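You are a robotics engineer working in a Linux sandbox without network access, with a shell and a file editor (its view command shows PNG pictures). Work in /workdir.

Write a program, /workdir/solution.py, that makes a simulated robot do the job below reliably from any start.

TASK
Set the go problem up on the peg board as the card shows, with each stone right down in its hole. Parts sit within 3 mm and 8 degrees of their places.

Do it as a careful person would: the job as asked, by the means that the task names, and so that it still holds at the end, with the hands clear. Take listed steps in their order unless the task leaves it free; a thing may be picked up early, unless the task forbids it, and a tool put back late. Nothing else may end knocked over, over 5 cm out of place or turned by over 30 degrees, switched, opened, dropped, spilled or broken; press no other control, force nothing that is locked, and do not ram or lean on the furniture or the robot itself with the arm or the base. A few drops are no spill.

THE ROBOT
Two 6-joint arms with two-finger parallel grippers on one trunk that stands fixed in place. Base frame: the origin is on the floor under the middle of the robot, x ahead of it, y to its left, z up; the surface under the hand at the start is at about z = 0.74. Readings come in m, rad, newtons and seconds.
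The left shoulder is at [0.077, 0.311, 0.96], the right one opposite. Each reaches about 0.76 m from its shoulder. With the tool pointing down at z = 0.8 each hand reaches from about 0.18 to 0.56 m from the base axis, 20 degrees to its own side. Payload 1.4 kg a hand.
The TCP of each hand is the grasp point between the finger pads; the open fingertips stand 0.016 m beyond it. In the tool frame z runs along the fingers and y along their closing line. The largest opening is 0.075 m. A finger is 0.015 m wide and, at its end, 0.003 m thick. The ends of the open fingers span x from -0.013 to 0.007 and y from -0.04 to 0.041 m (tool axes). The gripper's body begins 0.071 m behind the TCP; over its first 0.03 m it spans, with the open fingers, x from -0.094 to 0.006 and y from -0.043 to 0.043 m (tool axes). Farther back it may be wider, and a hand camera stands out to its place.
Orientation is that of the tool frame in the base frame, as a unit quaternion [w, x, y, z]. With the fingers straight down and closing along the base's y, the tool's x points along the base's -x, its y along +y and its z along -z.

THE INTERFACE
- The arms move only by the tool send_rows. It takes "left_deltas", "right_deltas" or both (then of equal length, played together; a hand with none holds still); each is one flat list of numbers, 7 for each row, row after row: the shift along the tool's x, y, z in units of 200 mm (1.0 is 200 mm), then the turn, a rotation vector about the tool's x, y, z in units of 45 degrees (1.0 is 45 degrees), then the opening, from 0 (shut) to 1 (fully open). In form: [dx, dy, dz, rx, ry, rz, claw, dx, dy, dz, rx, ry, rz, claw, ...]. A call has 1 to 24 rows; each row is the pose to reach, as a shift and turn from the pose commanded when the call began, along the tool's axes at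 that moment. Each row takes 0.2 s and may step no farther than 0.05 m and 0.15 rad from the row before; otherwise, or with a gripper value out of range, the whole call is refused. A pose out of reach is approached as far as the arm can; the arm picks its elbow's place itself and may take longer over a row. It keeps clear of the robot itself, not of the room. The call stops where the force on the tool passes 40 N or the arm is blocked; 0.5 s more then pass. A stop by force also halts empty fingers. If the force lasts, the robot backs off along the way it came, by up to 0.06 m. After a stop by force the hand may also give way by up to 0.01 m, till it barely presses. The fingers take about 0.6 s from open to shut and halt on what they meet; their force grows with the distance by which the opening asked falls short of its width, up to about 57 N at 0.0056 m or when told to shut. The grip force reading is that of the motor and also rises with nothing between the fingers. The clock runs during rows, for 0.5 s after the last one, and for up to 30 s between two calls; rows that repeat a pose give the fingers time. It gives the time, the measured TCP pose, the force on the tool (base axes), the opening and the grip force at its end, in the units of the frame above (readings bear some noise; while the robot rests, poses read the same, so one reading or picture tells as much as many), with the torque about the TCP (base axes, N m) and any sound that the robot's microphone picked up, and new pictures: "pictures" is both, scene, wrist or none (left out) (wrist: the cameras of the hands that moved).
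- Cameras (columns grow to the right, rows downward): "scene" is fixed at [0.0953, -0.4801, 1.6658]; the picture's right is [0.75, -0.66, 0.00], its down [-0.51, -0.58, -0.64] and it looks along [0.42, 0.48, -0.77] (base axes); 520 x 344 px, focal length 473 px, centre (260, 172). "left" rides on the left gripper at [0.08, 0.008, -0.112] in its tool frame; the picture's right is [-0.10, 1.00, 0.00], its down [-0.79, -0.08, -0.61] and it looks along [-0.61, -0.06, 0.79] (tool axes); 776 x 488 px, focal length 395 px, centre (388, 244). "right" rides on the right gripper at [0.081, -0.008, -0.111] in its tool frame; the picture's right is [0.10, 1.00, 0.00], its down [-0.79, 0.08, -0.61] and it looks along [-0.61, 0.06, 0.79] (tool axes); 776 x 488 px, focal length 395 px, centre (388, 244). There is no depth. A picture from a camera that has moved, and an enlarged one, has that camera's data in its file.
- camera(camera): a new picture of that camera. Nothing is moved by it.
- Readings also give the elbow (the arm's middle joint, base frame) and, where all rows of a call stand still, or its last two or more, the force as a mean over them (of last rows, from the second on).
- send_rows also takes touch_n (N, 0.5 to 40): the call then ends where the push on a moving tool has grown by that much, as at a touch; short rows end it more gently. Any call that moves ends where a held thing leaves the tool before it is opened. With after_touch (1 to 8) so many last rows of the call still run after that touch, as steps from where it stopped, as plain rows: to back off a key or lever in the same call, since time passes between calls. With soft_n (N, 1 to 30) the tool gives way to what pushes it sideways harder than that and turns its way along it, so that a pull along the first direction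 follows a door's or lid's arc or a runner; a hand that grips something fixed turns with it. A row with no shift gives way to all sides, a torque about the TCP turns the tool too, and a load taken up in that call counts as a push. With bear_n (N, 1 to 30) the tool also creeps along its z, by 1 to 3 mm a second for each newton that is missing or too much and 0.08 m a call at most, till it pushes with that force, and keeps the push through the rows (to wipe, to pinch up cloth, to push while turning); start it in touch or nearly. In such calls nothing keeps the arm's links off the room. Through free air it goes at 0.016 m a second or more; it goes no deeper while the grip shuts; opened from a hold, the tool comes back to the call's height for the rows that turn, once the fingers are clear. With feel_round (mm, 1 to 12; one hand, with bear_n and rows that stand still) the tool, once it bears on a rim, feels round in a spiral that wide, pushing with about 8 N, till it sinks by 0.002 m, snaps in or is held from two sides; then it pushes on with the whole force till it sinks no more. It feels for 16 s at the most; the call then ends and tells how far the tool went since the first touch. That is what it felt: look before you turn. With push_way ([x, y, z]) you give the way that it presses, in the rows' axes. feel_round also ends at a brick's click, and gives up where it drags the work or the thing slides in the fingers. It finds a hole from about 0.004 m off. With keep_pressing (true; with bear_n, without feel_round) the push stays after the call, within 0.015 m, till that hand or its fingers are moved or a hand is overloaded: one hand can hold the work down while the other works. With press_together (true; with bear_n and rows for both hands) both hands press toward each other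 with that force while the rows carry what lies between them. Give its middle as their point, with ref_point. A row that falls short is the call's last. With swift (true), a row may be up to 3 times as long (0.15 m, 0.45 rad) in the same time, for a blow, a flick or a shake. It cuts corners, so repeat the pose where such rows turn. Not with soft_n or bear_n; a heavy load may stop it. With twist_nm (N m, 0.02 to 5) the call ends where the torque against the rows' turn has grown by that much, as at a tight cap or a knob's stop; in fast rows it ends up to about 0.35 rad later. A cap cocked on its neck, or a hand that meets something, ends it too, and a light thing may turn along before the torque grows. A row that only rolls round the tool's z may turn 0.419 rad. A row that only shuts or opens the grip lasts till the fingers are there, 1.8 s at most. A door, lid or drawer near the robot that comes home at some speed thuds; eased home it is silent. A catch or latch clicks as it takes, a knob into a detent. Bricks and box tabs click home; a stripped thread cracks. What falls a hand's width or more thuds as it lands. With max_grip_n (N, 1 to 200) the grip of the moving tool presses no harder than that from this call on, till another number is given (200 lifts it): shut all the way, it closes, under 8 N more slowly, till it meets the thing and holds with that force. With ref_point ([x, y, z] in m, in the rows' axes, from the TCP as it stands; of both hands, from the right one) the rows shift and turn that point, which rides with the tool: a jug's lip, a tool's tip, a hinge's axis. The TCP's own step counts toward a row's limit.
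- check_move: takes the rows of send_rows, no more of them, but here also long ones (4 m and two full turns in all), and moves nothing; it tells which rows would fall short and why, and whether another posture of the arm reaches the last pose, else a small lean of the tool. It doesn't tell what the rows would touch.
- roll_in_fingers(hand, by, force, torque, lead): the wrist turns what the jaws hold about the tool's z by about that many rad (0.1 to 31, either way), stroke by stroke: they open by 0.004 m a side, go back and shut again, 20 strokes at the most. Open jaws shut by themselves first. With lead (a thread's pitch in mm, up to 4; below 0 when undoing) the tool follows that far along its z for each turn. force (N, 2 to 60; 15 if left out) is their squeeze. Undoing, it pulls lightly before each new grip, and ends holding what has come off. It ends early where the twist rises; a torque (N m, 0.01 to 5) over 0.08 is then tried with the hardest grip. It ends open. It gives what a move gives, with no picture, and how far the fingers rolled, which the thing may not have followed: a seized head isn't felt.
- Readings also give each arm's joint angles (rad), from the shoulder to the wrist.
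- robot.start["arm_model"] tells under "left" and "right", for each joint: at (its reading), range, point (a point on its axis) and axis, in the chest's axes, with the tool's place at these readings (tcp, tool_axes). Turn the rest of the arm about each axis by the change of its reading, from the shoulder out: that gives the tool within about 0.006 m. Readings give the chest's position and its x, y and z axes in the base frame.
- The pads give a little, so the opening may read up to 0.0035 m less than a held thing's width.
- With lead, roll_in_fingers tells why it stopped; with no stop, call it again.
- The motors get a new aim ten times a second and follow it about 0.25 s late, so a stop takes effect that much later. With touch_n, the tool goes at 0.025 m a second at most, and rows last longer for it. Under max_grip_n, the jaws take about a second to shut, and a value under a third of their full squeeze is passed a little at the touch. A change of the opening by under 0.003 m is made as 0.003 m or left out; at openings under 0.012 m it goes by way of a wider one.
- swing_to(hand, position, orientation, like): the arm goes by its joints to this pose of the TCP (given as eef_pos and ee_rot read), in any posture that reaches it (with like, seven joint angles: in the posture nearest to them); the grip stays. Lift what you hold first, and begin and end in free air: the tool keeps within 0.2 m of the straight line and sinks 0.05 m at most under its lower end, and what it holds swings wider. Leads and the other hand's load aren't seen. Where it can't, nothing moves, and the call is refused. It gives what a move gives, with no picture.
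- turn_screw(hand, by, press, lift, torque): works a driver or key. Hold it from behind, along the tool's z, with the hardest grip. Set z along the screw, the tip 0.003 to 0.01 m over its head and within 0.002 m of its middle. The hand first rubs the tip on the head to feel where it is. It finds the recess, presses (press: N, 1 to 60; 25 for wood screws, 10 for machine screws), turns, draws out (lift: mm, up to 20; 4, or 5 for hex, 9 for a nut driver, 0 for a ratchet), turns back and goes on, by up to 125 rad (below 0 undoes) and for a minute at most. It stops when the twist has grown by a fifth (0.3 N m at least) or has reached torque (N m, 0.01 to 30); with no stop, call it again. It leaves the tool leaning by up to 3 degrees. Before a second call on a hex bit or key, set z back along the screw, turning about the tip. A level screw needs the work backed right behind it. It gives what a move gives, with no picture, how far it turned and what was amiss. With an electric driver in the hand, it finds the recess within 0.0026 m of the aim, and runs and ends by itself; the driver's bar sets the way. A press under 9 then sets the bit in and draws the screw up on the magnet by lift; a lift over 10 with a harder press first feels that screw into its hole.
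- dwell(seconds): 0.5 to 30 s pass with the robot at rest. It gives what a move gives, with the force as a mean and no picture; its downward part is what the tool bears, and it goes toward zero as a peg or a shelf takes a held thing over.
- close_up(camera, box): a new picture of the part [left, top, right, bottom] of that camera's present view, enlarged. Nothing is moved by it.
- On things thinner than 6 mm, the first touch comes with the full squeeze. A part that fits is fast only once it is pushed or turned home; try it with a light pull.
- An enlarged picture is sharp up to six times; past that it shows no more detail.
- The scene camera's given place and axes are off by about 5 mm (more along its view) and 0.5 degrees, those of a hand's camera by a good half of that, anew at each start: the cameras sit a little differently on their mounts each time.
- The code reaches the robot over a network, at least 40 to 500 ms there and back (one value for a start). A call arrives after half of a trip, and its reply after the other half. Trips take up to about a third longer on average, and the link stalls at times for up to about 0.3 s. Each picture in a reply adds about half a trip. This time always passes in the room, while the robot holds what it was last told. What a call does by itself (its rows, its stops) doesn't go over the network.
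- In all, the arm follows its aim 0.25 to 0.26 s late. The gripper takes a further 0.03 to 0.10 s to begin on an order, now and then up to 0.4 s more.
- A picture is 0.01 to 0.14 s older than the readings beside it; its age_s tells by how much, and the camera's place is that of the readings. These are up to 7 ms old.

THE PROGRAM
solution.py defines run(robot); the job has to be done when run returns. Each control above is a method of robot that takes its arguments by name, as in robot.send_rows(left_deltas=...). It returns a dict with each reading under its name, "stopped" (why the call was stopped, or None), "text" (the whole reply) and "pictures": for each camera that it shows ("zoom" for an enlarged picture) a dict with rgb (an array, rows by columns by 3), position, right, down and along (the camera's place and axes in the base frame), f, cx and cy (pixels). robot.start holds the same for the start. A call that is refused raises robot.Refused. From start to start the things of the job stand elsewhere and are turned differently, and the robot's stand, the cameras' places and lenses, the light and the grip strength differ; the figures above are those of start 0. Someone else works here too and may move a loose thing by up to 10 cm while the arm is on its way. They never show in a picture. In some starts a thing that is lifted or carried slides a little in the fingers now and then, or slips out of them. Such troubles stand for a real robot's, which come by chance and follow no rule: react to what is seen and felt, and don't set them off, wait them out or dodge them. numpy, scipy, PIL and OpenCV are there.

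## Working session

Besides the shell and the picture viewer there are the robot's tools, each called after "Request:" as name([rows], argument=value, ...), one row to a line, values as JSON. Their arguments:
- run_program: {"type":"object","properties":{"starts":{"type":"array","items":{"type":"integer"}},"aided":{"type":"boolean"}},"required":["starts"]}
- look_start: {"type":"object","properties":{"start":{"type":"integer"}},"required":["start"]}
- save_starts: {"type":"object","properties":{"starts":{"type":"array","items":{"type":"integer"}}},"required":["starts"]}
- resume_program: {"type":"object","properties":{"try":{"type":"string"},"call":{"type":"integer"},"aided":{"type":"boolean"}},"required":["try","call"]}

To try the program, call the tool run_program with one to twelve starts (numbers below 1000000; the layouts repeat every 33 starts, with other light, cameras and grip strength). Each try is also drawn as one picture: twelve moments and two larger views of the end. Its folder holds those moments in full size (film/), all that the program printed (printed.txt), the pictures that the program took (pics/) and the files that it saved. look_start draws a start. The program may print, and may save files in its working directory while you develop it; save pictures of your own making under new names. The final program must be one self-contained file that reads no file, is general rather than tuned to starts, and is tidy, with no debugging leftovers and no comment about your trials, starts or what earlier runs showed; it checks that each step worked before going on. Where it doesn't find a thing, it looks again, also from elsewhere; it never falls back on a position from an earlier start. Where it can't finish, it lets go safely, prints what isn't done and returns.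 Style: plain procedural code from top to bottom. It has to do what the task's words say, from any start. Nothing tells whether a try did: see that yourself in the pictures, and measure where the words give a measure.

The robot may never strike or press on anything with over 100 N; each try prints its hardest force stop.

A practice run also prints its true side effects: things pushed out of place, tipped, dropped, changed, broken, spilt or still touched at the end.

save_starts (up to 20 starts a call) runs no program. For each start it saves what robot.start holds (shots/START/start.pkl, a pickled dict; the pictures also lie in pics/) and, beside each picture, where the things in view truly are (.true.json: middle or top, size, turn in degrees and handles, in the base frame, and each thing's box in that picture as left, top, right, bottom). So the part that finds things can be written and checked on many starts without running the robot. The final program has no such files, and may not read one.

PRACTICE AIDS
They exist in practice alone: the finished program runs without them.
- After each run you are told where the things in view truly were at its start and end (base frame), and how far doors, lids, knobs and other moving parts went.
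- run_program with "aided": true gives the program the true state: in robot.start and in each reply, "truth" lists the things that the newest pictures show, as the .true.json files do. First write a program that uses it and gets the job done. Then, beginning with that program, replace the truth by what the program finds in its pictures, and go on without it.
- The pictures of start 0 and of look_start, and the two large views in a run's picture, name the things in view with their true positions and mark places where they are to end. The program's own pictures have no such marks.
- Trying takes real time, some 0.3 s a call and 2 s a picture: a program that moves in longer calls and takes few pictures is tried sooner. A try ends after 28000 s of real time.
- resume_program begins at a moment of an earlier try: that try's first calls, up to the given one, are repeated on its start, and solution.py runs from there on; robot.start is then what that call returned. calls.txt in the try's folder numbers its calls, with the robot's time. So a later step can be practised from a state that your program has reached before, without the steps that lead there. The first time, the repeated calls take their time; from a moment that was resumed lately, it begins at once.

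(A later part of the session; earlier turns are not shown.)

```bash
cd /workdir; cat dev/p2.py
```

```text
# ---------------------------------------------------------------------------------------------- pictures

def project(view, points):
    seen = local(view["pose"], points)
    return seen[..., :2] / np.maximum(seen[..., 2:], 1e-4) * view["f"] + view["centre"]


def rays(view, pixels):
    return np.concatenate([(pixels - view["centre"]) / view["f"], np.ones(pixels.shape[:-1] + (1,))], -1) @ view["pose"][1].T


def at_height(view, pixels, z):
    eye, ray = view["pose"][0], rays(view, pixels)
    return eye + ray * (z - eye[2]) / ray[..., 2:]


def sample(image, pixels, outside=0.0):
    flat = pixels.reshape(-1, 2).astype(np.float32)
    table = np.concatenate([flat, np.zeros((1024 - len(flat) % 1024, 2), np.float32)]).reshape(-1, 1024, 2)
    values = cv2.remap(image, table, None, cv2.INTER_LINEAR, borderMode=cv2.BORDER_CONSTANT, borderValue=(outside,) * 3)
    return values.reshape((-1,) + image.shape[2:])[:len(flat)].reshape(pixels.shape[:-1] + image.shape[2:])


def in_picture(view, pixels):
    """Which pixels lie in the picture and are not hidden by the gripper."""
    return sample(view["free"], pixels) > 0


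def blurred(image, sigma):
    return cv2.GaussianBlur(image, (0, 0), sigma)


def woodness(rgb):
    return (rgb[..., 0] - rgb[..., 2]) / (rgb[..., 0] + rgb[..., 2] + 12)


def finger_piece(sections, side, gap):
    return np.array([(x, side * (gap / 2 + y), s[0]) for s in sections for x in s[1:3] for y in s[3:5]])


def paint_hull(mask, view, points, value, grow=0):
    """Fills the picture of a convex body, as far as it lies before the camera."""
    seen = local(view["pose"], points)
    front, back = seen[seen[:, 2] > 0.01], seen[seen[:, 2] <= 0.01]
    cuts = [a + (b - a) * (a[2] - 0.01) / (a[2] - b[2]) for a in front for b in back]
    if len(front):
        pixels = project(view, placed(view["pose"], np.array([*front, *cuts])))
        hull = cv2.convexHull(np.round(np.clip(pixels, -30000, 30000)).astype(np.int32))
        cv2.fillConvexPoly(mask, hull, value)
        cv2.polylines(mask, [hull], True, value, 1 + 2 * int(grow))


def free_mask(arm, lens, shape, gap):
    """Which pixels of the hand's camera the gripper leaves free."""
    own, free = dict(lens, pose=arm["mount"]), np.ones(shape, np.uint8)
    doubt = 0.4 * MM if arm["fingertips"] is not None else 7 * MM
    for side in (-1, 1):
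        for k in range(len(FINGER) - 1):
            paint_hull(free, own, finger_piece(FINGER[k:k + 2], side, gap), 0, (doubt + k * 0.3 * MM) * own["f"] / 0.14)
    half = max(gap / 2 + 0.033, 0.056)
    paint_hull(free, own, grid([-0.09, 0.006], [-half, half], [-0.1, -0.056]), 0, (doubt + 2 * MM) * own["f"] / 0.09)
    return free


def lens_of(picture):
    return {"f": picture["f"], "centre": np.array([picture["cx"], picture["cy"]]) - 0.5}


def new_view(arm, picture, pose):
    """A picture with its camera's true pose."""
    rgb = picture["rgb"] * arm["balance"]
    return dict(lens_of(picture), pose=pose, rgb=picture["rgb"], balance=arm["balance"], light=np.log(rgb.mean(2) + 8),
                wood=woodness(blurred(rgb, 0.8)), free=free_mask(arm, lens_of(picture), rgb.shape[:2], arm["gap"]))


def apart(a, b, point):
    """Whether two poses of the board differ by more than the arms' errors, at a point near it."""
    return np.linalg.norm(placed(a, local(b, point)) - point) > 12 * MM or np.linalg.norm(turn_of(a[1].T @ b[1])) > 3 * DEG


def look(arm):
    """A picture of the hand's camera. Where it shows the board in its known place, that gives the camera's pose."""
    picture = arm["robot"].camera(camera=arm["name"])["pictures"][arm["name"]]
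    view = new_view(arm, picture, compose(hand_pose(arm), arm["mount"]))
    view.update(on_board=camera_on_board(view), exact=False)
    if view["on_board"] is not None:
        view["board"] = compose(view["pose"], inverse(view["on_board"]))
        if WORLD["calibrated"] and not apart(view["board"], WORLD["board"], placed(view["pose"], 0.15 * UP)):
            view.update(pose=compose(WORLD["board"], view["on_board"]), exact=True)
    return view


def close_up(arm, view, point, width):
    """An enlarged picture of the place round a point, about so wide there."""
    rows, columns = view["light"].shape
    half = np.clip(width * view["f"] / local(view["pose"], point)[2], columns / 6, columns) / 2 * np.array([1, rows / columns])
    middle = np.clip(project(view, point), half, [columns, rows] - half)
    box = [int(edge) for edge in (*(middle - half), *(middle + half))]
    picture = arm["robot"].close_up(camera=arm["name"], box=box)["pictures"]["zoom"]
    return dict(new_view(arm, picture, view["pose"]), exact=view["exact"])


def tool_in(arm, view):
    return compose(view["pose"], inverse(arm["mount"]))


# ------------------------------------------------------------------------------------ fitting to pictures

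def pose_step(view, pose, points, normals, offsets, weights):
    """Normal equations for a shift and turn of a body whose points are to move by offsets along picture normals."""
    seen = local(view["pose"], points)
    pull = np.c_[normals, -(normals * seen[:, :2]).sum(1) / seen[:, 2]] * view["f"] / seen[:, 2:] @ view["pose"][1].T
    J = np.c_[pull, np.cross(points - pose[0], pull)]
    return J.T @ (J * weights[:, None]), J.T @ (offsets * weights)


def fit_body(views, pose, measure, spread, reaches, axes=np.eye(3), expected=None):
    """Moves a rigid body till its outline lies on the pictures' edges.

    measure(view, pose, reach) gives points, picture normals, the offsets to the edges found and their weights.
    spread tells how far the shift and turn along the given axes may well differ from the expected pose.
    """
    expected = expected or pose
    frame = np.kron(np.eye(2), axes)
    prior = frame @ np.diag(np.asarray(spread, float) ** -2) @ frame.T
    for reach in reaches:
        A, b = prior.copy(), prior @ np.r_[expected[0] - pose[0], turn_of(expected[1] @ pose[1].T)]
        found = [measure(view, pose, reach) for view in views]
        step = np.zeros(6)
        for softness in (1.0, 0.4, 0.25):
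            moved = pose[0] + step[:3], turn(step[3:]) @ pose[1]
            sums = [A, b]
            for view, (points, normals, offsets, weights) in zip(views, found):
                left = offsets - ((project(view, placed(moved, local(pose, points))) - project(view, points)) * normals).sum(1)
                terms = pose_step(view, pose, points, normals, offsets, weights / (1 + (left / (softness * reach)) ** 2) ** 2)
                sums = [sums[0] + terms[0], sums[1] + terms[1]]
            step = np.linalg.solve(*sums)
        pose = pose[0] + step[:3], turn(step[3:]) @ pose[1]
    return pose


def strongest(response, reach):
    """Where rows of responses, sampled from -reach to reach, peak (nearer peaks preferred), and how high."""
    where = np.linspace(-reach, reach, response.shape[1])
    k = 1 + (response * np.exp(-0.5 * (where / reach) ** 2))[:, 1:-1].argmax(1)
    a, b, c = (response[np.arange(len(k)), k + i] for i in (-1, 0, 1))
    fraction = np.clip(0.5 * (a - c) / np.minimum(a - 2 * b + c, -1e-9), -1, 1)
    return where[k] + fraction * (where[1] - where[0]), np.maximum(b, 0)


def across(image, pixels, normals, reach, span=1.0):
    """How much the image grows along the normals, at places from -reach to reach."""
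    line = pixels[:, None] + normals[:, None] * np.linspace(-reach, reach, 2 * int(reach) + 5)[:, None]
    return sample(image, line + span * normals[:, None]) - sample(image, line - span * normals[:, None])


def hull_outline(view, corners, spacing):
    """Points along the outline of a convex body, with their outward normals in the picture."""
    pixels = project(view, corners)
    ring = cv2.convexHull(pixels.astype(np.float32), returnPoints=False).ravel()
    points, normals = [], []
    for i, j in zip(ring, np.roll(ring, -1)):
        count = int(np.linalg.norm(corners[j] - corners[i]) / spacing) + 1
        points.append(corners[i] + (corners[j] - corners[i]) * ((np.arange(count) + 0.5) / count)[:, None])
        normal = unit((pixels[j] - pixels[i])[::-1] * [1, -1])
        normals.append(np.tile(normal * np.sign(normal @ (pixels[i] - pixels.mean(0))), (count, 1)))
    return np.concatenate(points), np.concatenate(normals)


# --------------------------------------------------------------------------------------------- the board

def dark_spots(view):
    """Dark spots of a hole's size on wood, as places in the board's plane, the clearest first."""
    xs, ys = np.arange(0.2, 0.85, MM), np.arange(-0.5, 0.5, MM)
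    places = grid(xs, ys, [BOARD_Z]).reshape(len(xs), len(ys), 3)
    pixels = project(view, places)
    light = sample(view["light"], pixels, float(view["light"].mean()))
    on_wood = cv2.blur((sample(view["wood"], pixels) > WOODEN).astype(np.float32), (21, 21)) > 0.5
    depth = blurred(light, 7) - blurred(light, 3)
    peaks = (depth == cv2.dilate(depth, np.ones((11, 11)))) & (depth > 0.07) & on_wood & in_picture(view, pixels)
    peaks &= depth > 0.3 * np.median(np.sort(np.r_[0, depth[peaks]])[-15:])
    return places[peaks][np.argsort(-depth[peaks]), :2]


def largest_lattice(spots, headings):
    """The largest set of spots on a square lattice of the board's pitch: their lattice numbers and indices."""
    tree, nodes = cKDTree(spots), grid(range(-8, 10), range(-8, 10))
    best = np.zeros((0, 2)), np.zeros(0, int)
    for heading, seed in grid(headings, range(min(len(spots), 50))):
        numbers = grid([0, 1], [0, 1])
        miss, index = tree.query(spots[int(seed)] + PITCH * numbers @ about(2, heading)[:2, :2].T)
        if seed in best[1] or miss.max() > 0.4 * PITCH:
            continue
        for reach in (2, 3, 4, 5, 7, 10):
            H = None
            if len(numbers) >= 9 and np.ptp(numbers, axis=0).min() >= 2:
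                H = cv2.findHomography(numbers, spots[index])[0]
            if H is None:
                H = np.r_[np.linalg.lstsq(np.c_[numbers, np.ones(len(index))], spots[index], rcond=None)[0].T, [[0, 0, 1]]]
            near = nodes[np.abs(nodes - 0.5).max(1) < reach]
            miss, index = tree.query(cv2.perspectiveTransform(near[None], H)[0])
            numbers, index = near[miss < 3.5 * MM], index[miss < 3.5 * MM]
            if len(index) < 4:
                break
        if len(index) > max(len(best[1]), 3):
            steps = np.linalg.lstsq(np.c_[numbers, np.ones(len(index))], spots[index], rcond=None)[0][:2]
            if np.abs(np.log(np.linalg.svd(steps)[1] / PITCH + 1e-9)).max() < 0.3:
                best = numbers, index
    return best


def fit_camera(view, points, pixels):
    """The view with its camera moved so that the points show at the pixels, and the misses that remain."""
    def moved(x):
        return dict(view, pose=(view["pose"][0] + x[:3], turn(x[3:]) @ view["pose"][1]))
    fit = least_squares(lambda x: (project(moved(x), points) - pixels).ravel(), np.zeros(6), loss="soft_l1", f_scale=0.3)
    return moved(fit.x), np.linalg.norm(fit.fun.reshape(-1, 2), axis=1)


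def ring_centres(view, nodes):
    """The centres of the printed rings near the nodes, and which of them show whole."""
    angles = (np.arange(4)[:, None] * 90 + [22, 37, 53, 68]).ravel() * DEG
    spokes = np.c_[np.cos(angles), np.sin(angles), 0 * angles]
    radii = RING_RADIUS + np.arange(-1.6, 4.3, 0.2) * MM
    light = np.exp(sample(view["light"], project(view, nodes[:, None, None] + spokes[:, None] * radii[:, None])))
    outside = light[..., -5:].mean(-1)
    rise = np.maximum(np.diff(light), 0) ** 2 + 1e-9
    edges = (rise * (radii[1:] + radii[:-1]) / 2).sum(-1) / rise.sum(-1)
    A = np.c_[spokes[:, :2], np.ones(len(spokes))]
    circles = edges @ np.linalg.pinv(A).T
    whole = ((edges - circles @ A.T).std(1) < 0.4 * MM) & (outside.min(1) > 0.55 * outside.max(1))
    whole &= ((light.min(-1) / outside).max(1) < 0.85) & (np.abs(circles[:, 2] - RING_RADIUS) < 0.9 * MM)
    return nodes + np.c_[circles[:, :2], np.zeros(len(nodes))], whole


def camera_on_board(view):
    """The camera's pose in the board's frame (origin in the middle hole, x along the numbers), or None."""
    board = WORLD["board"]
    spots = dark_spots(view)
    if len(spots) < 10:
        return None
    heading = 0.0 if board is None else np.arctan2(board[1][1, 0], board[1][0, 0])
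    numbers, index = largest_lattice(spots, heading + np.array([0, 25, -25]) * DEG)
    if len(index) < 10:
        return None
    nodes, spots = np.c_[numbers * PITCH, np.zeros(len(index))], np.c_[spots[index], np.full(len(index), BOARD_Z)]
    seen = fit_camera(dict(view, pose=(view["pose"][0] - (spots - nodes).mean(0), view["pose"][1])), nodes, project(view, spots))[0]
    nodes = grid(range(-10, 11), range(-10, 11), [0]) * PITCH
    eye = seen["pose"][0]
    visible = (eye[2] / ((nodes - eye) ** 2).sum(1) > 1.3) & in_picture(view, project(seen, nodes))
    for _ in range(2):
        centres, whole = ring_centres(seen, nodes)
        whole &= visible
        if whole.sum() < 6 or np.linalg.svd(nodes[whole] - nodes[whole].mean(0))[1][1] < PITCH:
            return None
        seen, misses = fit_camera(seen, nodes[whole], project(seen, centres[whole]))
    if np.median(misses) > 0.5:
        return None
    # Which 9 by 9 nodes are the board: those that take in all the holes, with nothing but wood between and round them.
    cells = project(seen, nodes + [PITCH / 2, PITCH / 2, 0])
    bare = (sample(view["wood"], cells) < WOODEN) & in_picture(view, cells)
    holes, gaps = (cv2.filter2D(mask.reshape(21, 21) * 1.0, -1, np.ones((size, size)), borderType=cv2.BORDER_CONSTANT).ravel()
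                   for mask, size in ((whole, 9), (bare, 10)))
    score = 5 * holes - gaps
    second, first = np.argsort(score)[-2:]
    if board is not None:
        known = np.linalg.norm(nodes - placed(seen["pose"], local(view["pose"], board[0])), axis=1).argmin()
        if score[known] > score[first] - 2.5:
            return seen["pose"][0] - nodes[known], seen["pose"][1]
    return (seen["pose"][0] - nodes[first], seen["pose"][1]) if score[first] > score[second] + 2.5 else None


def move_board(seen):
    """Takes the board to be where it was seen, with the stones in its holes."""
    WORLD["board"] = np.r_[seen[0][:2], BOARD_Z], about(2, np.arctan2(seen[1][1, 0], seen[1][0, 0]))
    for stone in WORLD["stones"]:
        if stone["hole"]:
            stone["pose"] = hole_place(stone["hole"]) + SEATED * UP, np.eye(3)


def hole_place(hole):
    """The mouth of the hole (column, row), both counted from 0 at A1."""
    return placed(WORLD["board"], np.array([hole[1] - 4, 4 - hole[0], 0]) * PITCH)


def hole_name(hole):
    return "ABCDEFGHJ"[hole[0]] + str(hole[1] + 1)


# ------------------------------------------------------------------------------------------- calibration

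def balance_colours(arm, view):
    """Sets the camera's colour gains so that the board shows in its own colour."""
    pixels = project(dict(view, pose=view["on_board"]), grid(np.arange(-3.5, 4), np.arange(-3.5, 4), [0]) * PITCH)
    colours = sample(view["rgb"], pixels[in_picture(view, pixels)]) + 1.0
    arm["balance"] = (BOARD_COLOUR / np.median(colours / colours[:, 1:2], axis=0)).astype(np.float32)


def fit_arms():
    """Fits the joints' errors, the cameras' mounts and the board's pose to all sightings. Returns the worst misfit."""
    arms = [arm for arm in ARMS.values() if arm["sightings"]]
    for arm in arms:
        arm["lag"] = np.mean([read - aim for aim, read, _ in arm["sightings"]], axis=0)
    spread = np.r_[np.array([1.5, 1, 1, 3, 3, 3]) * DEG, [1 * MM] * 3, [4 * MM] * 3, [0.35 * DEG] * 3]

    def misfit(x):
        WORLD["board"] = board = np.array([x[0], x[1], BOARD_Z]), about(2, x[2])
        misses, priors = [], [x[3:]]
        for arm, errors in zip(arms, x[3:].reshape(len(arms), -1) * spread):
            arm["joint_error"], arm["base_error"] = errors[:6], errors[6:9]
            arm["mount"] = mount = arm["given_mount"][0] + errors[9:12], turn(errors[12:]) @ arm["given_mount"][1]
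            for _, read, on_board in arm["sightings"]:
                model, seen = compose(true_pose(arm, read - arm["lag"]), mount), compose(board, on_board)
                misses += [(model[0] - seen[0]) / MM, turn_of(model[1] @ seen[1].T) / (0.2 * DEG)]
            if arm["fingertips"] is not None:
                priors.append((placed(mount, arm["fingertips"]) - FINGER[0, 0] * UP) / (0.05 * MM))
        return np.concatenate(priors + misses)

    start = np.r_[WORLD["board"][0][:2], turn_of(WORLD["board"][1])[2], np.zeros(len(arms) * len(spread))]
    misses = misfit(least_squares(misfit, start, x_scale="jac").x)
    return np.abs(misses).max()


def find_fingertips(arm, view):
    """Finds the point between the open fingertips in the camera's frame."""
    tool = tool_in(arm, view)
    tips = placed(tool, FINGER[0, 0] * UP)
    zoom = close_up(arm, view, tips, 0.11)
    image = blurred(zoom["light"], 1.2)

    def measure(view, pose, reach):
        outlines = [hull_outline(view, placed(pose, finger_piece(FINGER[:4], side, arm["gap"]) - FINGER[0, 0] * UP), 0.3 * MM)
                    for side in (-1, 1)]
        points, normals = (np.concatenate(part) for part in zip(*outlines))
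        near_tip = local(pose, points)[:, 2] > -15 * MM
        points, normals = points[near_tip], normals[near_tip]
        offsets, contrast = strongest(across(image, project(view, points), normals, reach), reach)
        return points, normals, offsets, np.minimum(contrast / 0.15, 1)

    pose = fit_body([zoom], (tips, tool[1]), measure, [5 * MM] * 3 + [0.1 * DEG] * 3, (30, 20, 12, 8, 5, 4))
    _, _, offsets, weights = measure(zoom, pose, 5)
    if np.mean(weights * (np.abs(offsets) < 2.5)) > 0.6:
        arm["fingertips"] = local(zoom["pose"], pose[0])
```

```bash
cd /workdir; cat dev/p3.py
```

```text
# ---------------------------------------------------------------------------------------------- the card

def card_lines(view, pose, reach):
    """The offsets from the card's grid lines to the dark lines in the picture."""
    along = grid(np.arange(-3.5, 4), range(-4, 5), [0]) * CARD_PITCH
    points = placed(pose, np.r_[along, along[:, [1, 0, 2]]])
    ways = np.repeat(pose[1].T[:2], len(along), axis=0)
    pixels = project(view, points)
    normals = unit(project(view, points + MM * ways) - pixels)[:, ::-1] * [1, -1]
    line = pixels[:, None] + normals[:, None] * np.linspace(-reach, reach, 2 * int(reach) + 5)[:, None]
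    left, middle, right = (sample(blurred(view["light"], 1.0), line + k * normals[:, None]) for k in (-4, 0, 4))
    offsets, depth = strongest(np.minimum(left, right) - middle, reach)
    return points, normals, offsets, np.minimum(depth / 0.06, 1) * in_picture(view, pixels)


def read_card(arm, view):
    """Finds the card behind the board. Returns the colour, or None, of each point of its diagram that shows."""
    rim = np.array([(a, b, 0) for t in np.linspace(-0.85, 0.85, 9) for a, b in ((1, t), (t, 1), (t, -1))])
    places = WORLD["board"][0] * [1, 1, 0] + grid(np.arange(0.12, 0.45, 0.008), np.arange(-0.15, 0.25, 0.005), [CARD_Z])
    wood, best = blurred(view["wood"], 1.5), (0.03, None)
    for heading in np.arange(-18, 19, 3) * DEG:
        R = about(2, heading) @ about(1, -CARD_SLOPE)
        inner, outer = (sample(wood, project(view, places[:, None] + rim @ R.T * (CARD_PANEL + k * MM))) for k in (-5, 5))
        score = np.clip(inner - outer, -0.15, 0.15).mean(1)
        best = max(best, (score.max(), (places[score.argmax()], R)), key=lambda entry: entry[0])
    if best[1] is None:
        return {}
    zoom = close_up(arm, view, best[1][0], 0.62)
    scale = zoom["f"] * MM / local(zoom["pose"], best[1][0])[2]
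    pose = fit_body([zoom], best[1], card_lines, [20 * MM] * 3 + [3 * DEG] * 3, np.array([10, 8, 5, 3, 2]) * scale)
    points, _, offsets, weights = card_lines(zoom, pose, 4)
    missing = in_picture(zoom, project(zoom, points)) - weights * (np.abs(offsets) < 2)
    if missing.reshape(2, 8, 9).sum(1).max() > 4 or weights.mean() < 0.5:
        return {}
    WORLD["card"] = pose
    nodes = grid(range(-4, 5), range(-4, 5), [0])
    discs, cells = (project(zoom, placed(pose, (nodes[:, None] + grid([-k, k], [-k, k], [0])) * CARD_PITCH)) for k in (0.16, 0.5))
    shown = in_picture(zoom, cells).all(1)
    light, wood = (np.median(sample(blurred(zoom[key], 2), discs), 1) - np.median(sample(blurred(zoom[key], 2), cells), 1)
                   for key in ("light", "wood"))
    kinds = {"black": light < -0.6, "white": (light > 0) & (wood < -0.12), None: (np.abs(light) < 0.3) & (np.abs(wood) < 0.08)}
    return {(int(4 - y), int(x + 4)): kind for kind, fits in kinds.items() for x, y, _ in nodes[fits & shown]}


# --------------------------------------------------------------------------------------------- the racks

def solids():
    """The boxes of the robot's stand, the board, the card and the racks, each with its pose."""
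    bodies = [((np.zeros(3), np.eye(3)), STAND_BOXES), (WORLD["board"], BOARD_BOXES), (WORLD["card"], CARD_BOXES)]
    bodies += [(rack, RACK_BOXES) for rack in WORLD["racks"]]
    return [(pose, box) for pose, boxes in bodies if pose is not None for box in boxes]


def unblocked(eyes, points):
    """Which lines of sight pass all solids."""
    clear = np.ones(len(points), bool)
    for pose, box in solids():
        t = (box[:, None] - local(pose, points)) / ((eyes - points) @ pose[1] + 1e-9)
        clear &= np.maximum(t.min(0).max(-1), 0.005) > np.minimum(t.max(0).min(-1), 1)
    return clear


def in_sight(view, points):
    return in_picture(view, project(view, points)) & unblocked(view["pose"][0], points)


def level(points):
    """The height of what a stone would lie on at these places."""
    z = np.full(len(points), TABLE_Z)
    for pose, box in [(WORLD["board"], BOARD_BOXES[0])] + [(rack, RACK_BOXES[0]) for rack in WORLD["racks"]]:
        z[(np.abs(local(pose, points)[:, :2]) < box[1, :2]).all(1)] = pose[0][2]
    return z


def rack_edges(view, pose, reach):
    """The offsets from a rack's outline to where the wood ends in the picture."""
    corners = [placed(pose, box_corners(box)) for box in RACK_BOXES]
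    outlines = [hull_outline(view, part, 4 * MM) for part in corners]
    points, normals = (np.concatenate(part) for part in zip(*outlines))
    pixels = project(view, points)
    covered = 1 - view["free"]
    for part in corners + [placed(WORLD["board"], box_corners(BOARD_BOXES[0]))]:
        paint_hull(covered, view, part, 1)
    offsets, contrast = strongest(-across(view["wood"], pixels, normals, reach, 1.5), reach)
    clear = (sample(covered, pixels + 3 * normals, 1) == 0) & in_picture(view, pixels)
    return points, normals, offsets, np.minimum(contrast / 0.12, 1) * clear


def find_racks(views):
    """The poses of the racks that the views show."""
    WORLD["racks"] = []
    xs, ys = np.arange(0.18, 0.8, 2 * MM), np.arange(-0.6, 0.6, 2 * MM)
    places = grid(xs, ys, [RACK_Z])
    votes = np.zeros(len(places))
    for view in views:
        steep = np.flatnonzero(unit(view["pose"][0] - places)[:, 2] > 0.5)
        seen = steep[in_sight(view, places[steep] - 3 * MM * UP)]
        votes[seen] += np.where(sample(view["wood"], project(view, places[seen])) > WOODEN, 1, -1)
    mask = cv2.morphologyEx((votes > 0).astype(np.uint8).reshape(len(xs), len(ys)), cv2.MORPH_OPEN, np.ones((3, 3)))
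    count, labels = cv2.connectedComponents(mask)
    racks = []
    for label in range(1, count):
        middle, sides, angle = cv2.minAreaRect((places[labels.ravel() == label, :2] / MM).astype(np.float32))
        if 150 < max(sides) < 230 and 70 < min(sides) < 130:
            pose = np.r_[np.array(middle) * MM, RACK_Z], about(2, (angle + 90 * (sides[1] > sides[0])) * DEG)
            near = [view for view in views if np.linalg.norm(view["pose"][0] - pose[0]) < 0.45]
            racks.append(fit_body(near, pose, rack_edges, [10 * MM, 10 * MM, 1e-6, 1e-6, 1e-6, 5 * DEG], (12, 8, 5, 4)))
    return racks


# -------------------------------------------------------------------------------------------- the stones

def with_axis(centre, axis):
    """A stone's pose; its z runs from the peg to the head."""
    side = unit(np.cross(UP, axis) + [0, 1e-6, 0])
    return centre, np.array([np.cross(side, axis), side, axis]).T


def tilt_of(pose):
    return np.arccos(np.clip(pose[1][2, 2], -1, 1))


def resting_height(tilt):
    """How high a stone's middle is over what it lies on."""
    profile = np.r_[HEAD, PEG]
    return (profile[:, 0] * np.sin(tilt) - profile[:, 1] * np.cos(tilt)).max()


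def profile_edges(profile, eye, spacing):
    """The visible edges of a convex body of revolution, in its own frame: points, tangents and weights."""
    distance, bearing = np.hypot(eye[0], eye[1]), np.arctan2(eye[1], eye[0])
    steps = np.diff(profile, axis=0)
    normals = unit(steps[:, ::-1] * [1, -1])
    # A band of the surface faces the eye where the cosine of the angle round the axis is above its limit.
    limits = ((normals * profile[:-1]).sum(1) - normals[:, 1] * eye[2]) / np.maximum(normals[:, 0] * distance, 1e-9)
    edges = []
    for k, (radius, height) in enumerate(profile[1:-1], 1):
        count = int(2 * np.pi * radius / spacing)
        for angle in (np.arange(count) + 0.5) * 2 * np.pi / count:
            facing = int(np.cos(angle) > limits[k - 1]) + int(np.cos(angle) > limits[k])
            sharp = normals[k - 1] @ normals[k] < 0.8
            if facing == 1 or facing == 2 and sharp:
                edges.append((radius, height, angle, 0, 0, 1, 1 if facing == 1 else 0.2))
    for k in np.flatnonzero(np.abs(limits) < 1):
        count = int(np.linalg.norm(steps[k]) * distance / np.linalg.norm(eye) / spacing + 0.5)
        edges += [(*(profile[k] + steps[k] * (i + 0.5) / count), side * np.arccos(limits[k]), *steps[k], 0, 1)
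                  for i in range(count) for side in (-1, 1)]
    radius, height, angle, outward, upward, around, weights = np.array(edges).reshape(-1, 7).T
    cos, sin = np.cos(angle + bearing), np.sin(angle + bearing)
    return np.c_[radius * cos, radius * sin, height], unit(np.c_[outward * cos - around * sin, outward * sin + around * cos, upward]), weights


def stone_outline(view, pose, spacing):
    """The points on a stone's edges that the camera sees, their normals in the picture and their weights."""
    eye, parts = local(pose, view["pose"][0]), []
    for profile, other in ((HEAD, PEG), (PEG, HEAD)):
        points, tangents, weights = profile_edges(profile, eye, spacing)
        toward = points[:, None] + unit(eye - points)[:, None] * np.arange(0.5, 20, 0.7)[:, None] * MM
        wall = other[other[:, 0] > 0]
        hidden = (np.hypot(toward[..., 0], toward[..., 1]) < np.interp(toward[..., 2], wall[:, 1], wall[:, 0], 0, 0)).any(1)
        parts.append(np.c_[points, tangents, weights][~hidden])
    parts = np.concatenate(parts)
    points = placed(pose, parts[:, :3])
    normals = unit(project(view, points + 0.1 * MM * parts[:, 3:6] @ pose[1].T) - project(view, points))[:, ::-1] * [1, -1]
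    return points, normals, parts[:, 6] * in_sight(view, points)


def edge_strength(view, pixels, normals):
    """How clearly, from 0 to 1, the picture has an edge with these normals at these pixels."""
    if "slopes" not in view:
        sigma = np.clip(view["f"] / 1100, 0.7, 1.5)
        both = blurred(view["rgb"] * view["balance"] @ np.float32([[1 / 3, 1], [1 / 3, 0], [1 / 3, -1]]), sigma)
        brightness = blurred(both[..., 0], 7 * sigma)[..., None] + 8
        view["slopes"] = np.dstack(np.gradient(both, axis=(1, 0))) * np.float32(2.5 * np.hypot(sigma, 0.8)) / brightness
    slopes = sample(view["slopes"], pixels)
    x, y = slopes[..., :2], slopes[..., 2:]
    normal, running = (np.linalg.norm(a * x + b * y, axis=-1) for a, b in
                         ((normals[..., :1], normals[..., 1:]), (normals[..., 1:], -normals[..., :1])))
    clear = np.maximum(normal - 1.5 * running, 0)
    return clear / (clear + 0.07)


def stone_edges(view, pose, reach):
    """The offsets from a stone's outline to the edges in the picture."""
    points, normals, weights = stone_outline(view, pose, 0.7 * MM)
    line = project(view, points)[:, None] + normals[:, None] * np.linspace(-reach, reach, 2 * int(reach) + 5)[:, None]
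    strength = edge_strength(view, line, normals[:, None])
    offsets, peak = strongest((strength / (1 - strength)) ** 0.7, reach)
    return points, normals, offsets, weights * np.minimum(peak, 1.5) ** 2 / 2


def stone_match(view, pose):
    """How much of a stone's outline lies on edges, less a share for all that should, and how much should."""
    points, normals, weights = stone_outline(view, pose, 0.7 * MM)
    slack = max(0.15 * MM * pixels_per_metre(view, pose[0]), 0.5)
    line = project(view, points)[:, None] + normals[:, None] * np.array([-slack, 0, slack])[:, None]
    return weights @ (edge_strength(view, line, normals[:, None]).max(1) - 0.3), weights.sum()


def pixels_per_metre(view, point):
    return view["f"] / local(view["pose"], point)[2]


def slide_outline(view, pose, reach):
    """Slides a stone across the line of sight to where its outline fits roughly. Returns the fit and the new middle."""
    scale = pixels_per_metre(view, pose[0]) * 0.5 * MM
    if "patch" not in view or np.abs((project(view, pose[0]) - view["patch"][0]) / scale - 80).max() > 30:
        corner = project(view, pose[0]) - 80 * scale
        pixels = corner + grid(range(320), range(320)).reshape(320, 320, 2) * scale / 2
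        ways = np.arange(8) * np.pi / 8
        maps = [edge_strength(view, pixels, np.array([np.cos(way), np.sin(way)])) for way in ways]
        view["patch"] = corner, scale, np.array([blurred(cv2.dilate(m.astype(np.float32), np.ones((5, 5))), 2)[::2, ::2] for m in maps])
    corner, scale, maps = view["patch"]
    points, normals, weights = stone_outline(view, pose, 1.5 * MM)
    shifts = grid(*[range(-int(reach / 0.5 / MM), int(reach / 0.5 / MM) + 1)] * 2).astype(int)
    cells = np.clip(np.round((project(view, points) - corner) / scale).astype(int)[:, None] + shifts, 0, 159)
    ways = np.round(np.arctan2(normals[:, 1], normals[:, 0]) * 8 / np.pi).astype(int) % 8
    fits = weights @ (maps[ways[:, None], cells[..., 0], cells[..., 1]] - 0.35)
    ray = rays(view, project(view, pose[0]) + shifts[fits.argmax()] * scale)
    return fits.max(), view["pose"][0] + ray * local(view["pose"], pose[0])[2]


def fit_stone(view, pose, shift, twist, slack, expected=None):
    """Fits a stone to one view, from within about the slack. It may well be off by that shift and twist."""
    reaches = np.maximum(np.array([1, 0.7, 0.5, 0.35, 0.3]) * slack * pixels_per_metre(view, pose[0]), 1.5)
    return fit_body([view], pose, stone_edges, [*np.broadcast_to(shift, 3), twist, twist, twist], reaches, expected=expected)


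def all_axes(count):
    heights, angles = 1 - 2 * np.arange(count) / (count - 1), np.arange(count) * np.pi * (3 - 5 ** 0.5)
    return np.c_[np.sqrt(1 - heights ** 2) * np.cos(angles), np.sqrt(1 - heights ** 2) * np.sin(angles), heights]


def shifted(view, by):
    return dict(view, pose=(view["pose"][0] + by, view["pose"][1]))


def all_holes():
    """The mouths of the holes in the board and the racks, and for those of the board their column and row."""
    holes = [(column, row) for column in range(9) for row in range(9)]
    mouths = [hole_place(hole) for hole in holes] + [mouth for rack in WORLD["racks"] for mouth in placed(rack, RACK_HOLES)]
    return np.array(mouths), holes + [None] * (len(mouths) - len(holes))


def nearest_hole(place):
    mouths, holes = all_holes()
    k = np.linalg.norm((mouths - place)[:, :2], axis=1).argmin()
    return mouths[k], holes[k]


def colour_of(views, centre):
    """Black or white, by the head's brightness against its surroundings."""
    angles = np.arange(24) * np.pi / 12
    ratios = []
    for view in views:
        circle = np.c_[np.cos(angles), np.sin(angles), 0 * angles] @ view["pose"][1].T * MM
        inside, outside = (np.concatenate([centre + radius * circle for radius in radii]) for radii in ((2, 4, 6), (13, 17)))
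        inside, outside = inside[in_sight(view, inside)], outside[in_picture(view, project(view, outside))]
        if len(inside) > 30 and len(outside) > 8:
            ratios.append(np.median(sample(view["light"], project(view, inside))) - np.median(sample(view["light"], project(view, outside))))
    return None if not ratios else "black" if np.median(ratios) < -0.35 else "white"


def resting_stone(views, place):
    """How a stone near the place lies, from several close views. Returns its pose and how well it matches."""
    floors = set(level(place + grid([-0.005, 0.005], [-0.005, 0.005], [0])))
    ways = [(axis, floor + resting_height(np.arccos(axis[2]))) for floor in floors for axis in all_axes(260)]
    if max(floors) > TABLE_Z:
        ways += [(axis, max(floors) + height * MM) for axis in all_axes(260)[:8] for height in (5, 9, 12)]
    guesses = []
    for axis, height in ways:
        fit, middle = slide_outline(views[0], with_axis(at_height(views[0], project(views[0], place), height), axis), 7 * MM)
        middle = at_height(views[0], project(views[0], middle), height)
        others = [slide_outline(view, with_axis(middle, axis), 3 * MM) for view in views[1:]]
        guesses.append((fit + sum(other[0] for other in others), axis, [middle] + [other[1] for other in others]))
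    results = []
    for _ in range(5):
        _, axis, middles = max(guesses, key=lambda guess: guess[0])
        guesses = [guess for guess in guesses if guess[1] @ axis < np.cos(22 * DEG) or abs(guess[2][0][2] - middles[0][2]) > 13 * MM]
        pose = with_axis(middles[0], axis)
        for slack in (1.5 * MM, 0.8 * MM):
            middles = [fit_stone(view, (middle, pose[1]), 1.5 * MM, 3 * DEG, slack)[0] for view, middle in zip(views, middles)]
            together = [shifted(view, pose[0] - middle) for view, middle in zip(views, middles)]
            reach = slack * pixels_per_metre(views[0], pose[0])
            pose = fit_body(together, pose, stone_edges, [0.1 * MM] * 3 + [10 * DEG] * 3, reach * np.array([1, 0.7, 0.5]))
        fit, size = np.sum([stone_match(view, pose) for view in together], axis=0)
        rests = np.abs(RESTING_TILTS - tilt_of(pose)).min() < 6 * DEG
        results.append((fit + 4 * rests, fit / max(size, 60), with_axis(crossing(views, middles), pose[1][:, 2])))
    _, match, pose = max(results, key=lambda result: result[0])
    return pose, match


def crossing(views, points):
    """The place that best fits points which each view knows well across its line of sight and less well along it."""
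    ways = [unit(point - view["pose"][0]) for view, point in zip(views, points)]
    trust = [np.eye(3) - 0.8 * np.outer(way, way) for way in ways]
    return np.linalg.solve(sum(trust), sum(A @ point for A, point in zip(trust, points)))


def blob_scores(view, places):
    """How much it looks like a stone's head at these places (no wood inside, an edge all round), and which show whole."""
    ray = unit(places - view["pose"][0])
    side = unit(np.cross(ray, view["pose"][1][:, 1]))
    middles = project(view, places)
    a, b = (project(view, places + MM * way) - middles for way in (side, np.cross(ray, side)))
    angles = np.arange(14)[:, None] * np.pi / 7
    spokes = a[:, None] * np.cos(angles) + b[:, None] * np.sin(angles)
    colour = blurred(np.dstack([view["light"], 1.5 * view["wood"], view["free"]]), 0.7)
    rings = np.array([sample(colour, middles[:, None] + radius * spokes) for radius in (4, 6.5, 9, 11.5, 14)])
    steps = np.linalg.norm(np.diff(rings[..., :2], axis=0), axis=-1)
    edges = np.maximum(steps[1:3].max(0) - 0.5 * np.minimum(steps[0], steps[3]), 0)
    edges = np.sort(edges / (edges + 0.1), axis=1)[:, :10].mean(1)
    return edges * (rings[0, ..., 1].mean(1) < 1.5 * WOODEN), rings[:4, ..., 2].min(axis=(0, 2)) > 0.9


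def sight_quality(view, places):
    """How well the view shows these places, from 0 to 2: near and from above is best."""
    toward = view["pose"][0] - places
    quality = np.clip(toward[:, 2] / (toward ** 2).sum(1) - 1.6, 0, 2)
    quality[quality > 0] *= in_sight(view, places[quality > 0])
    return quality


def stone_places(views):
    """Where the views suggest a stone, and how clearly, the clearest first."""
    xs, ys = np.arange(0.18, 0.78, 2 * MM), np.arange(-0.62, 0.62, 2 * MM)
    places = grid(xs, ys, [0])
    floor = level(places)
    places[:, 2] = floor + np.where(floor > TABLE_Z, 8, 13) * MM
    sums, weights = np.zeros((2, len(xs), len(ys)), np.float32)
    for view in views:
        quality = sight_quality(view, places)
        scores, whole = np.zeros((2, len(places)), np.float32)
        scores[quality > 0], whole[quality > 0] = blob_scores(view, places[quality > 0])
        scores, weight = (scores * whole).reshape(sums.shape), (whole * quality).reshape(sums.shape)
        sums += weight * blurred(cv2.dilate(scores, np.ones((3, 3))), 0.7)
        weights += weight
    scores = sums / (weights + 0.2)
    peaks = np.flatnonzero((scores == cv2.dilate(scores, np.ones((13, 13)))) & (scores > 0.3))
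    return [(places[k], scores.flat[k]) for k in peaks[np.argsort(-scores.flat[peaks])]]
```

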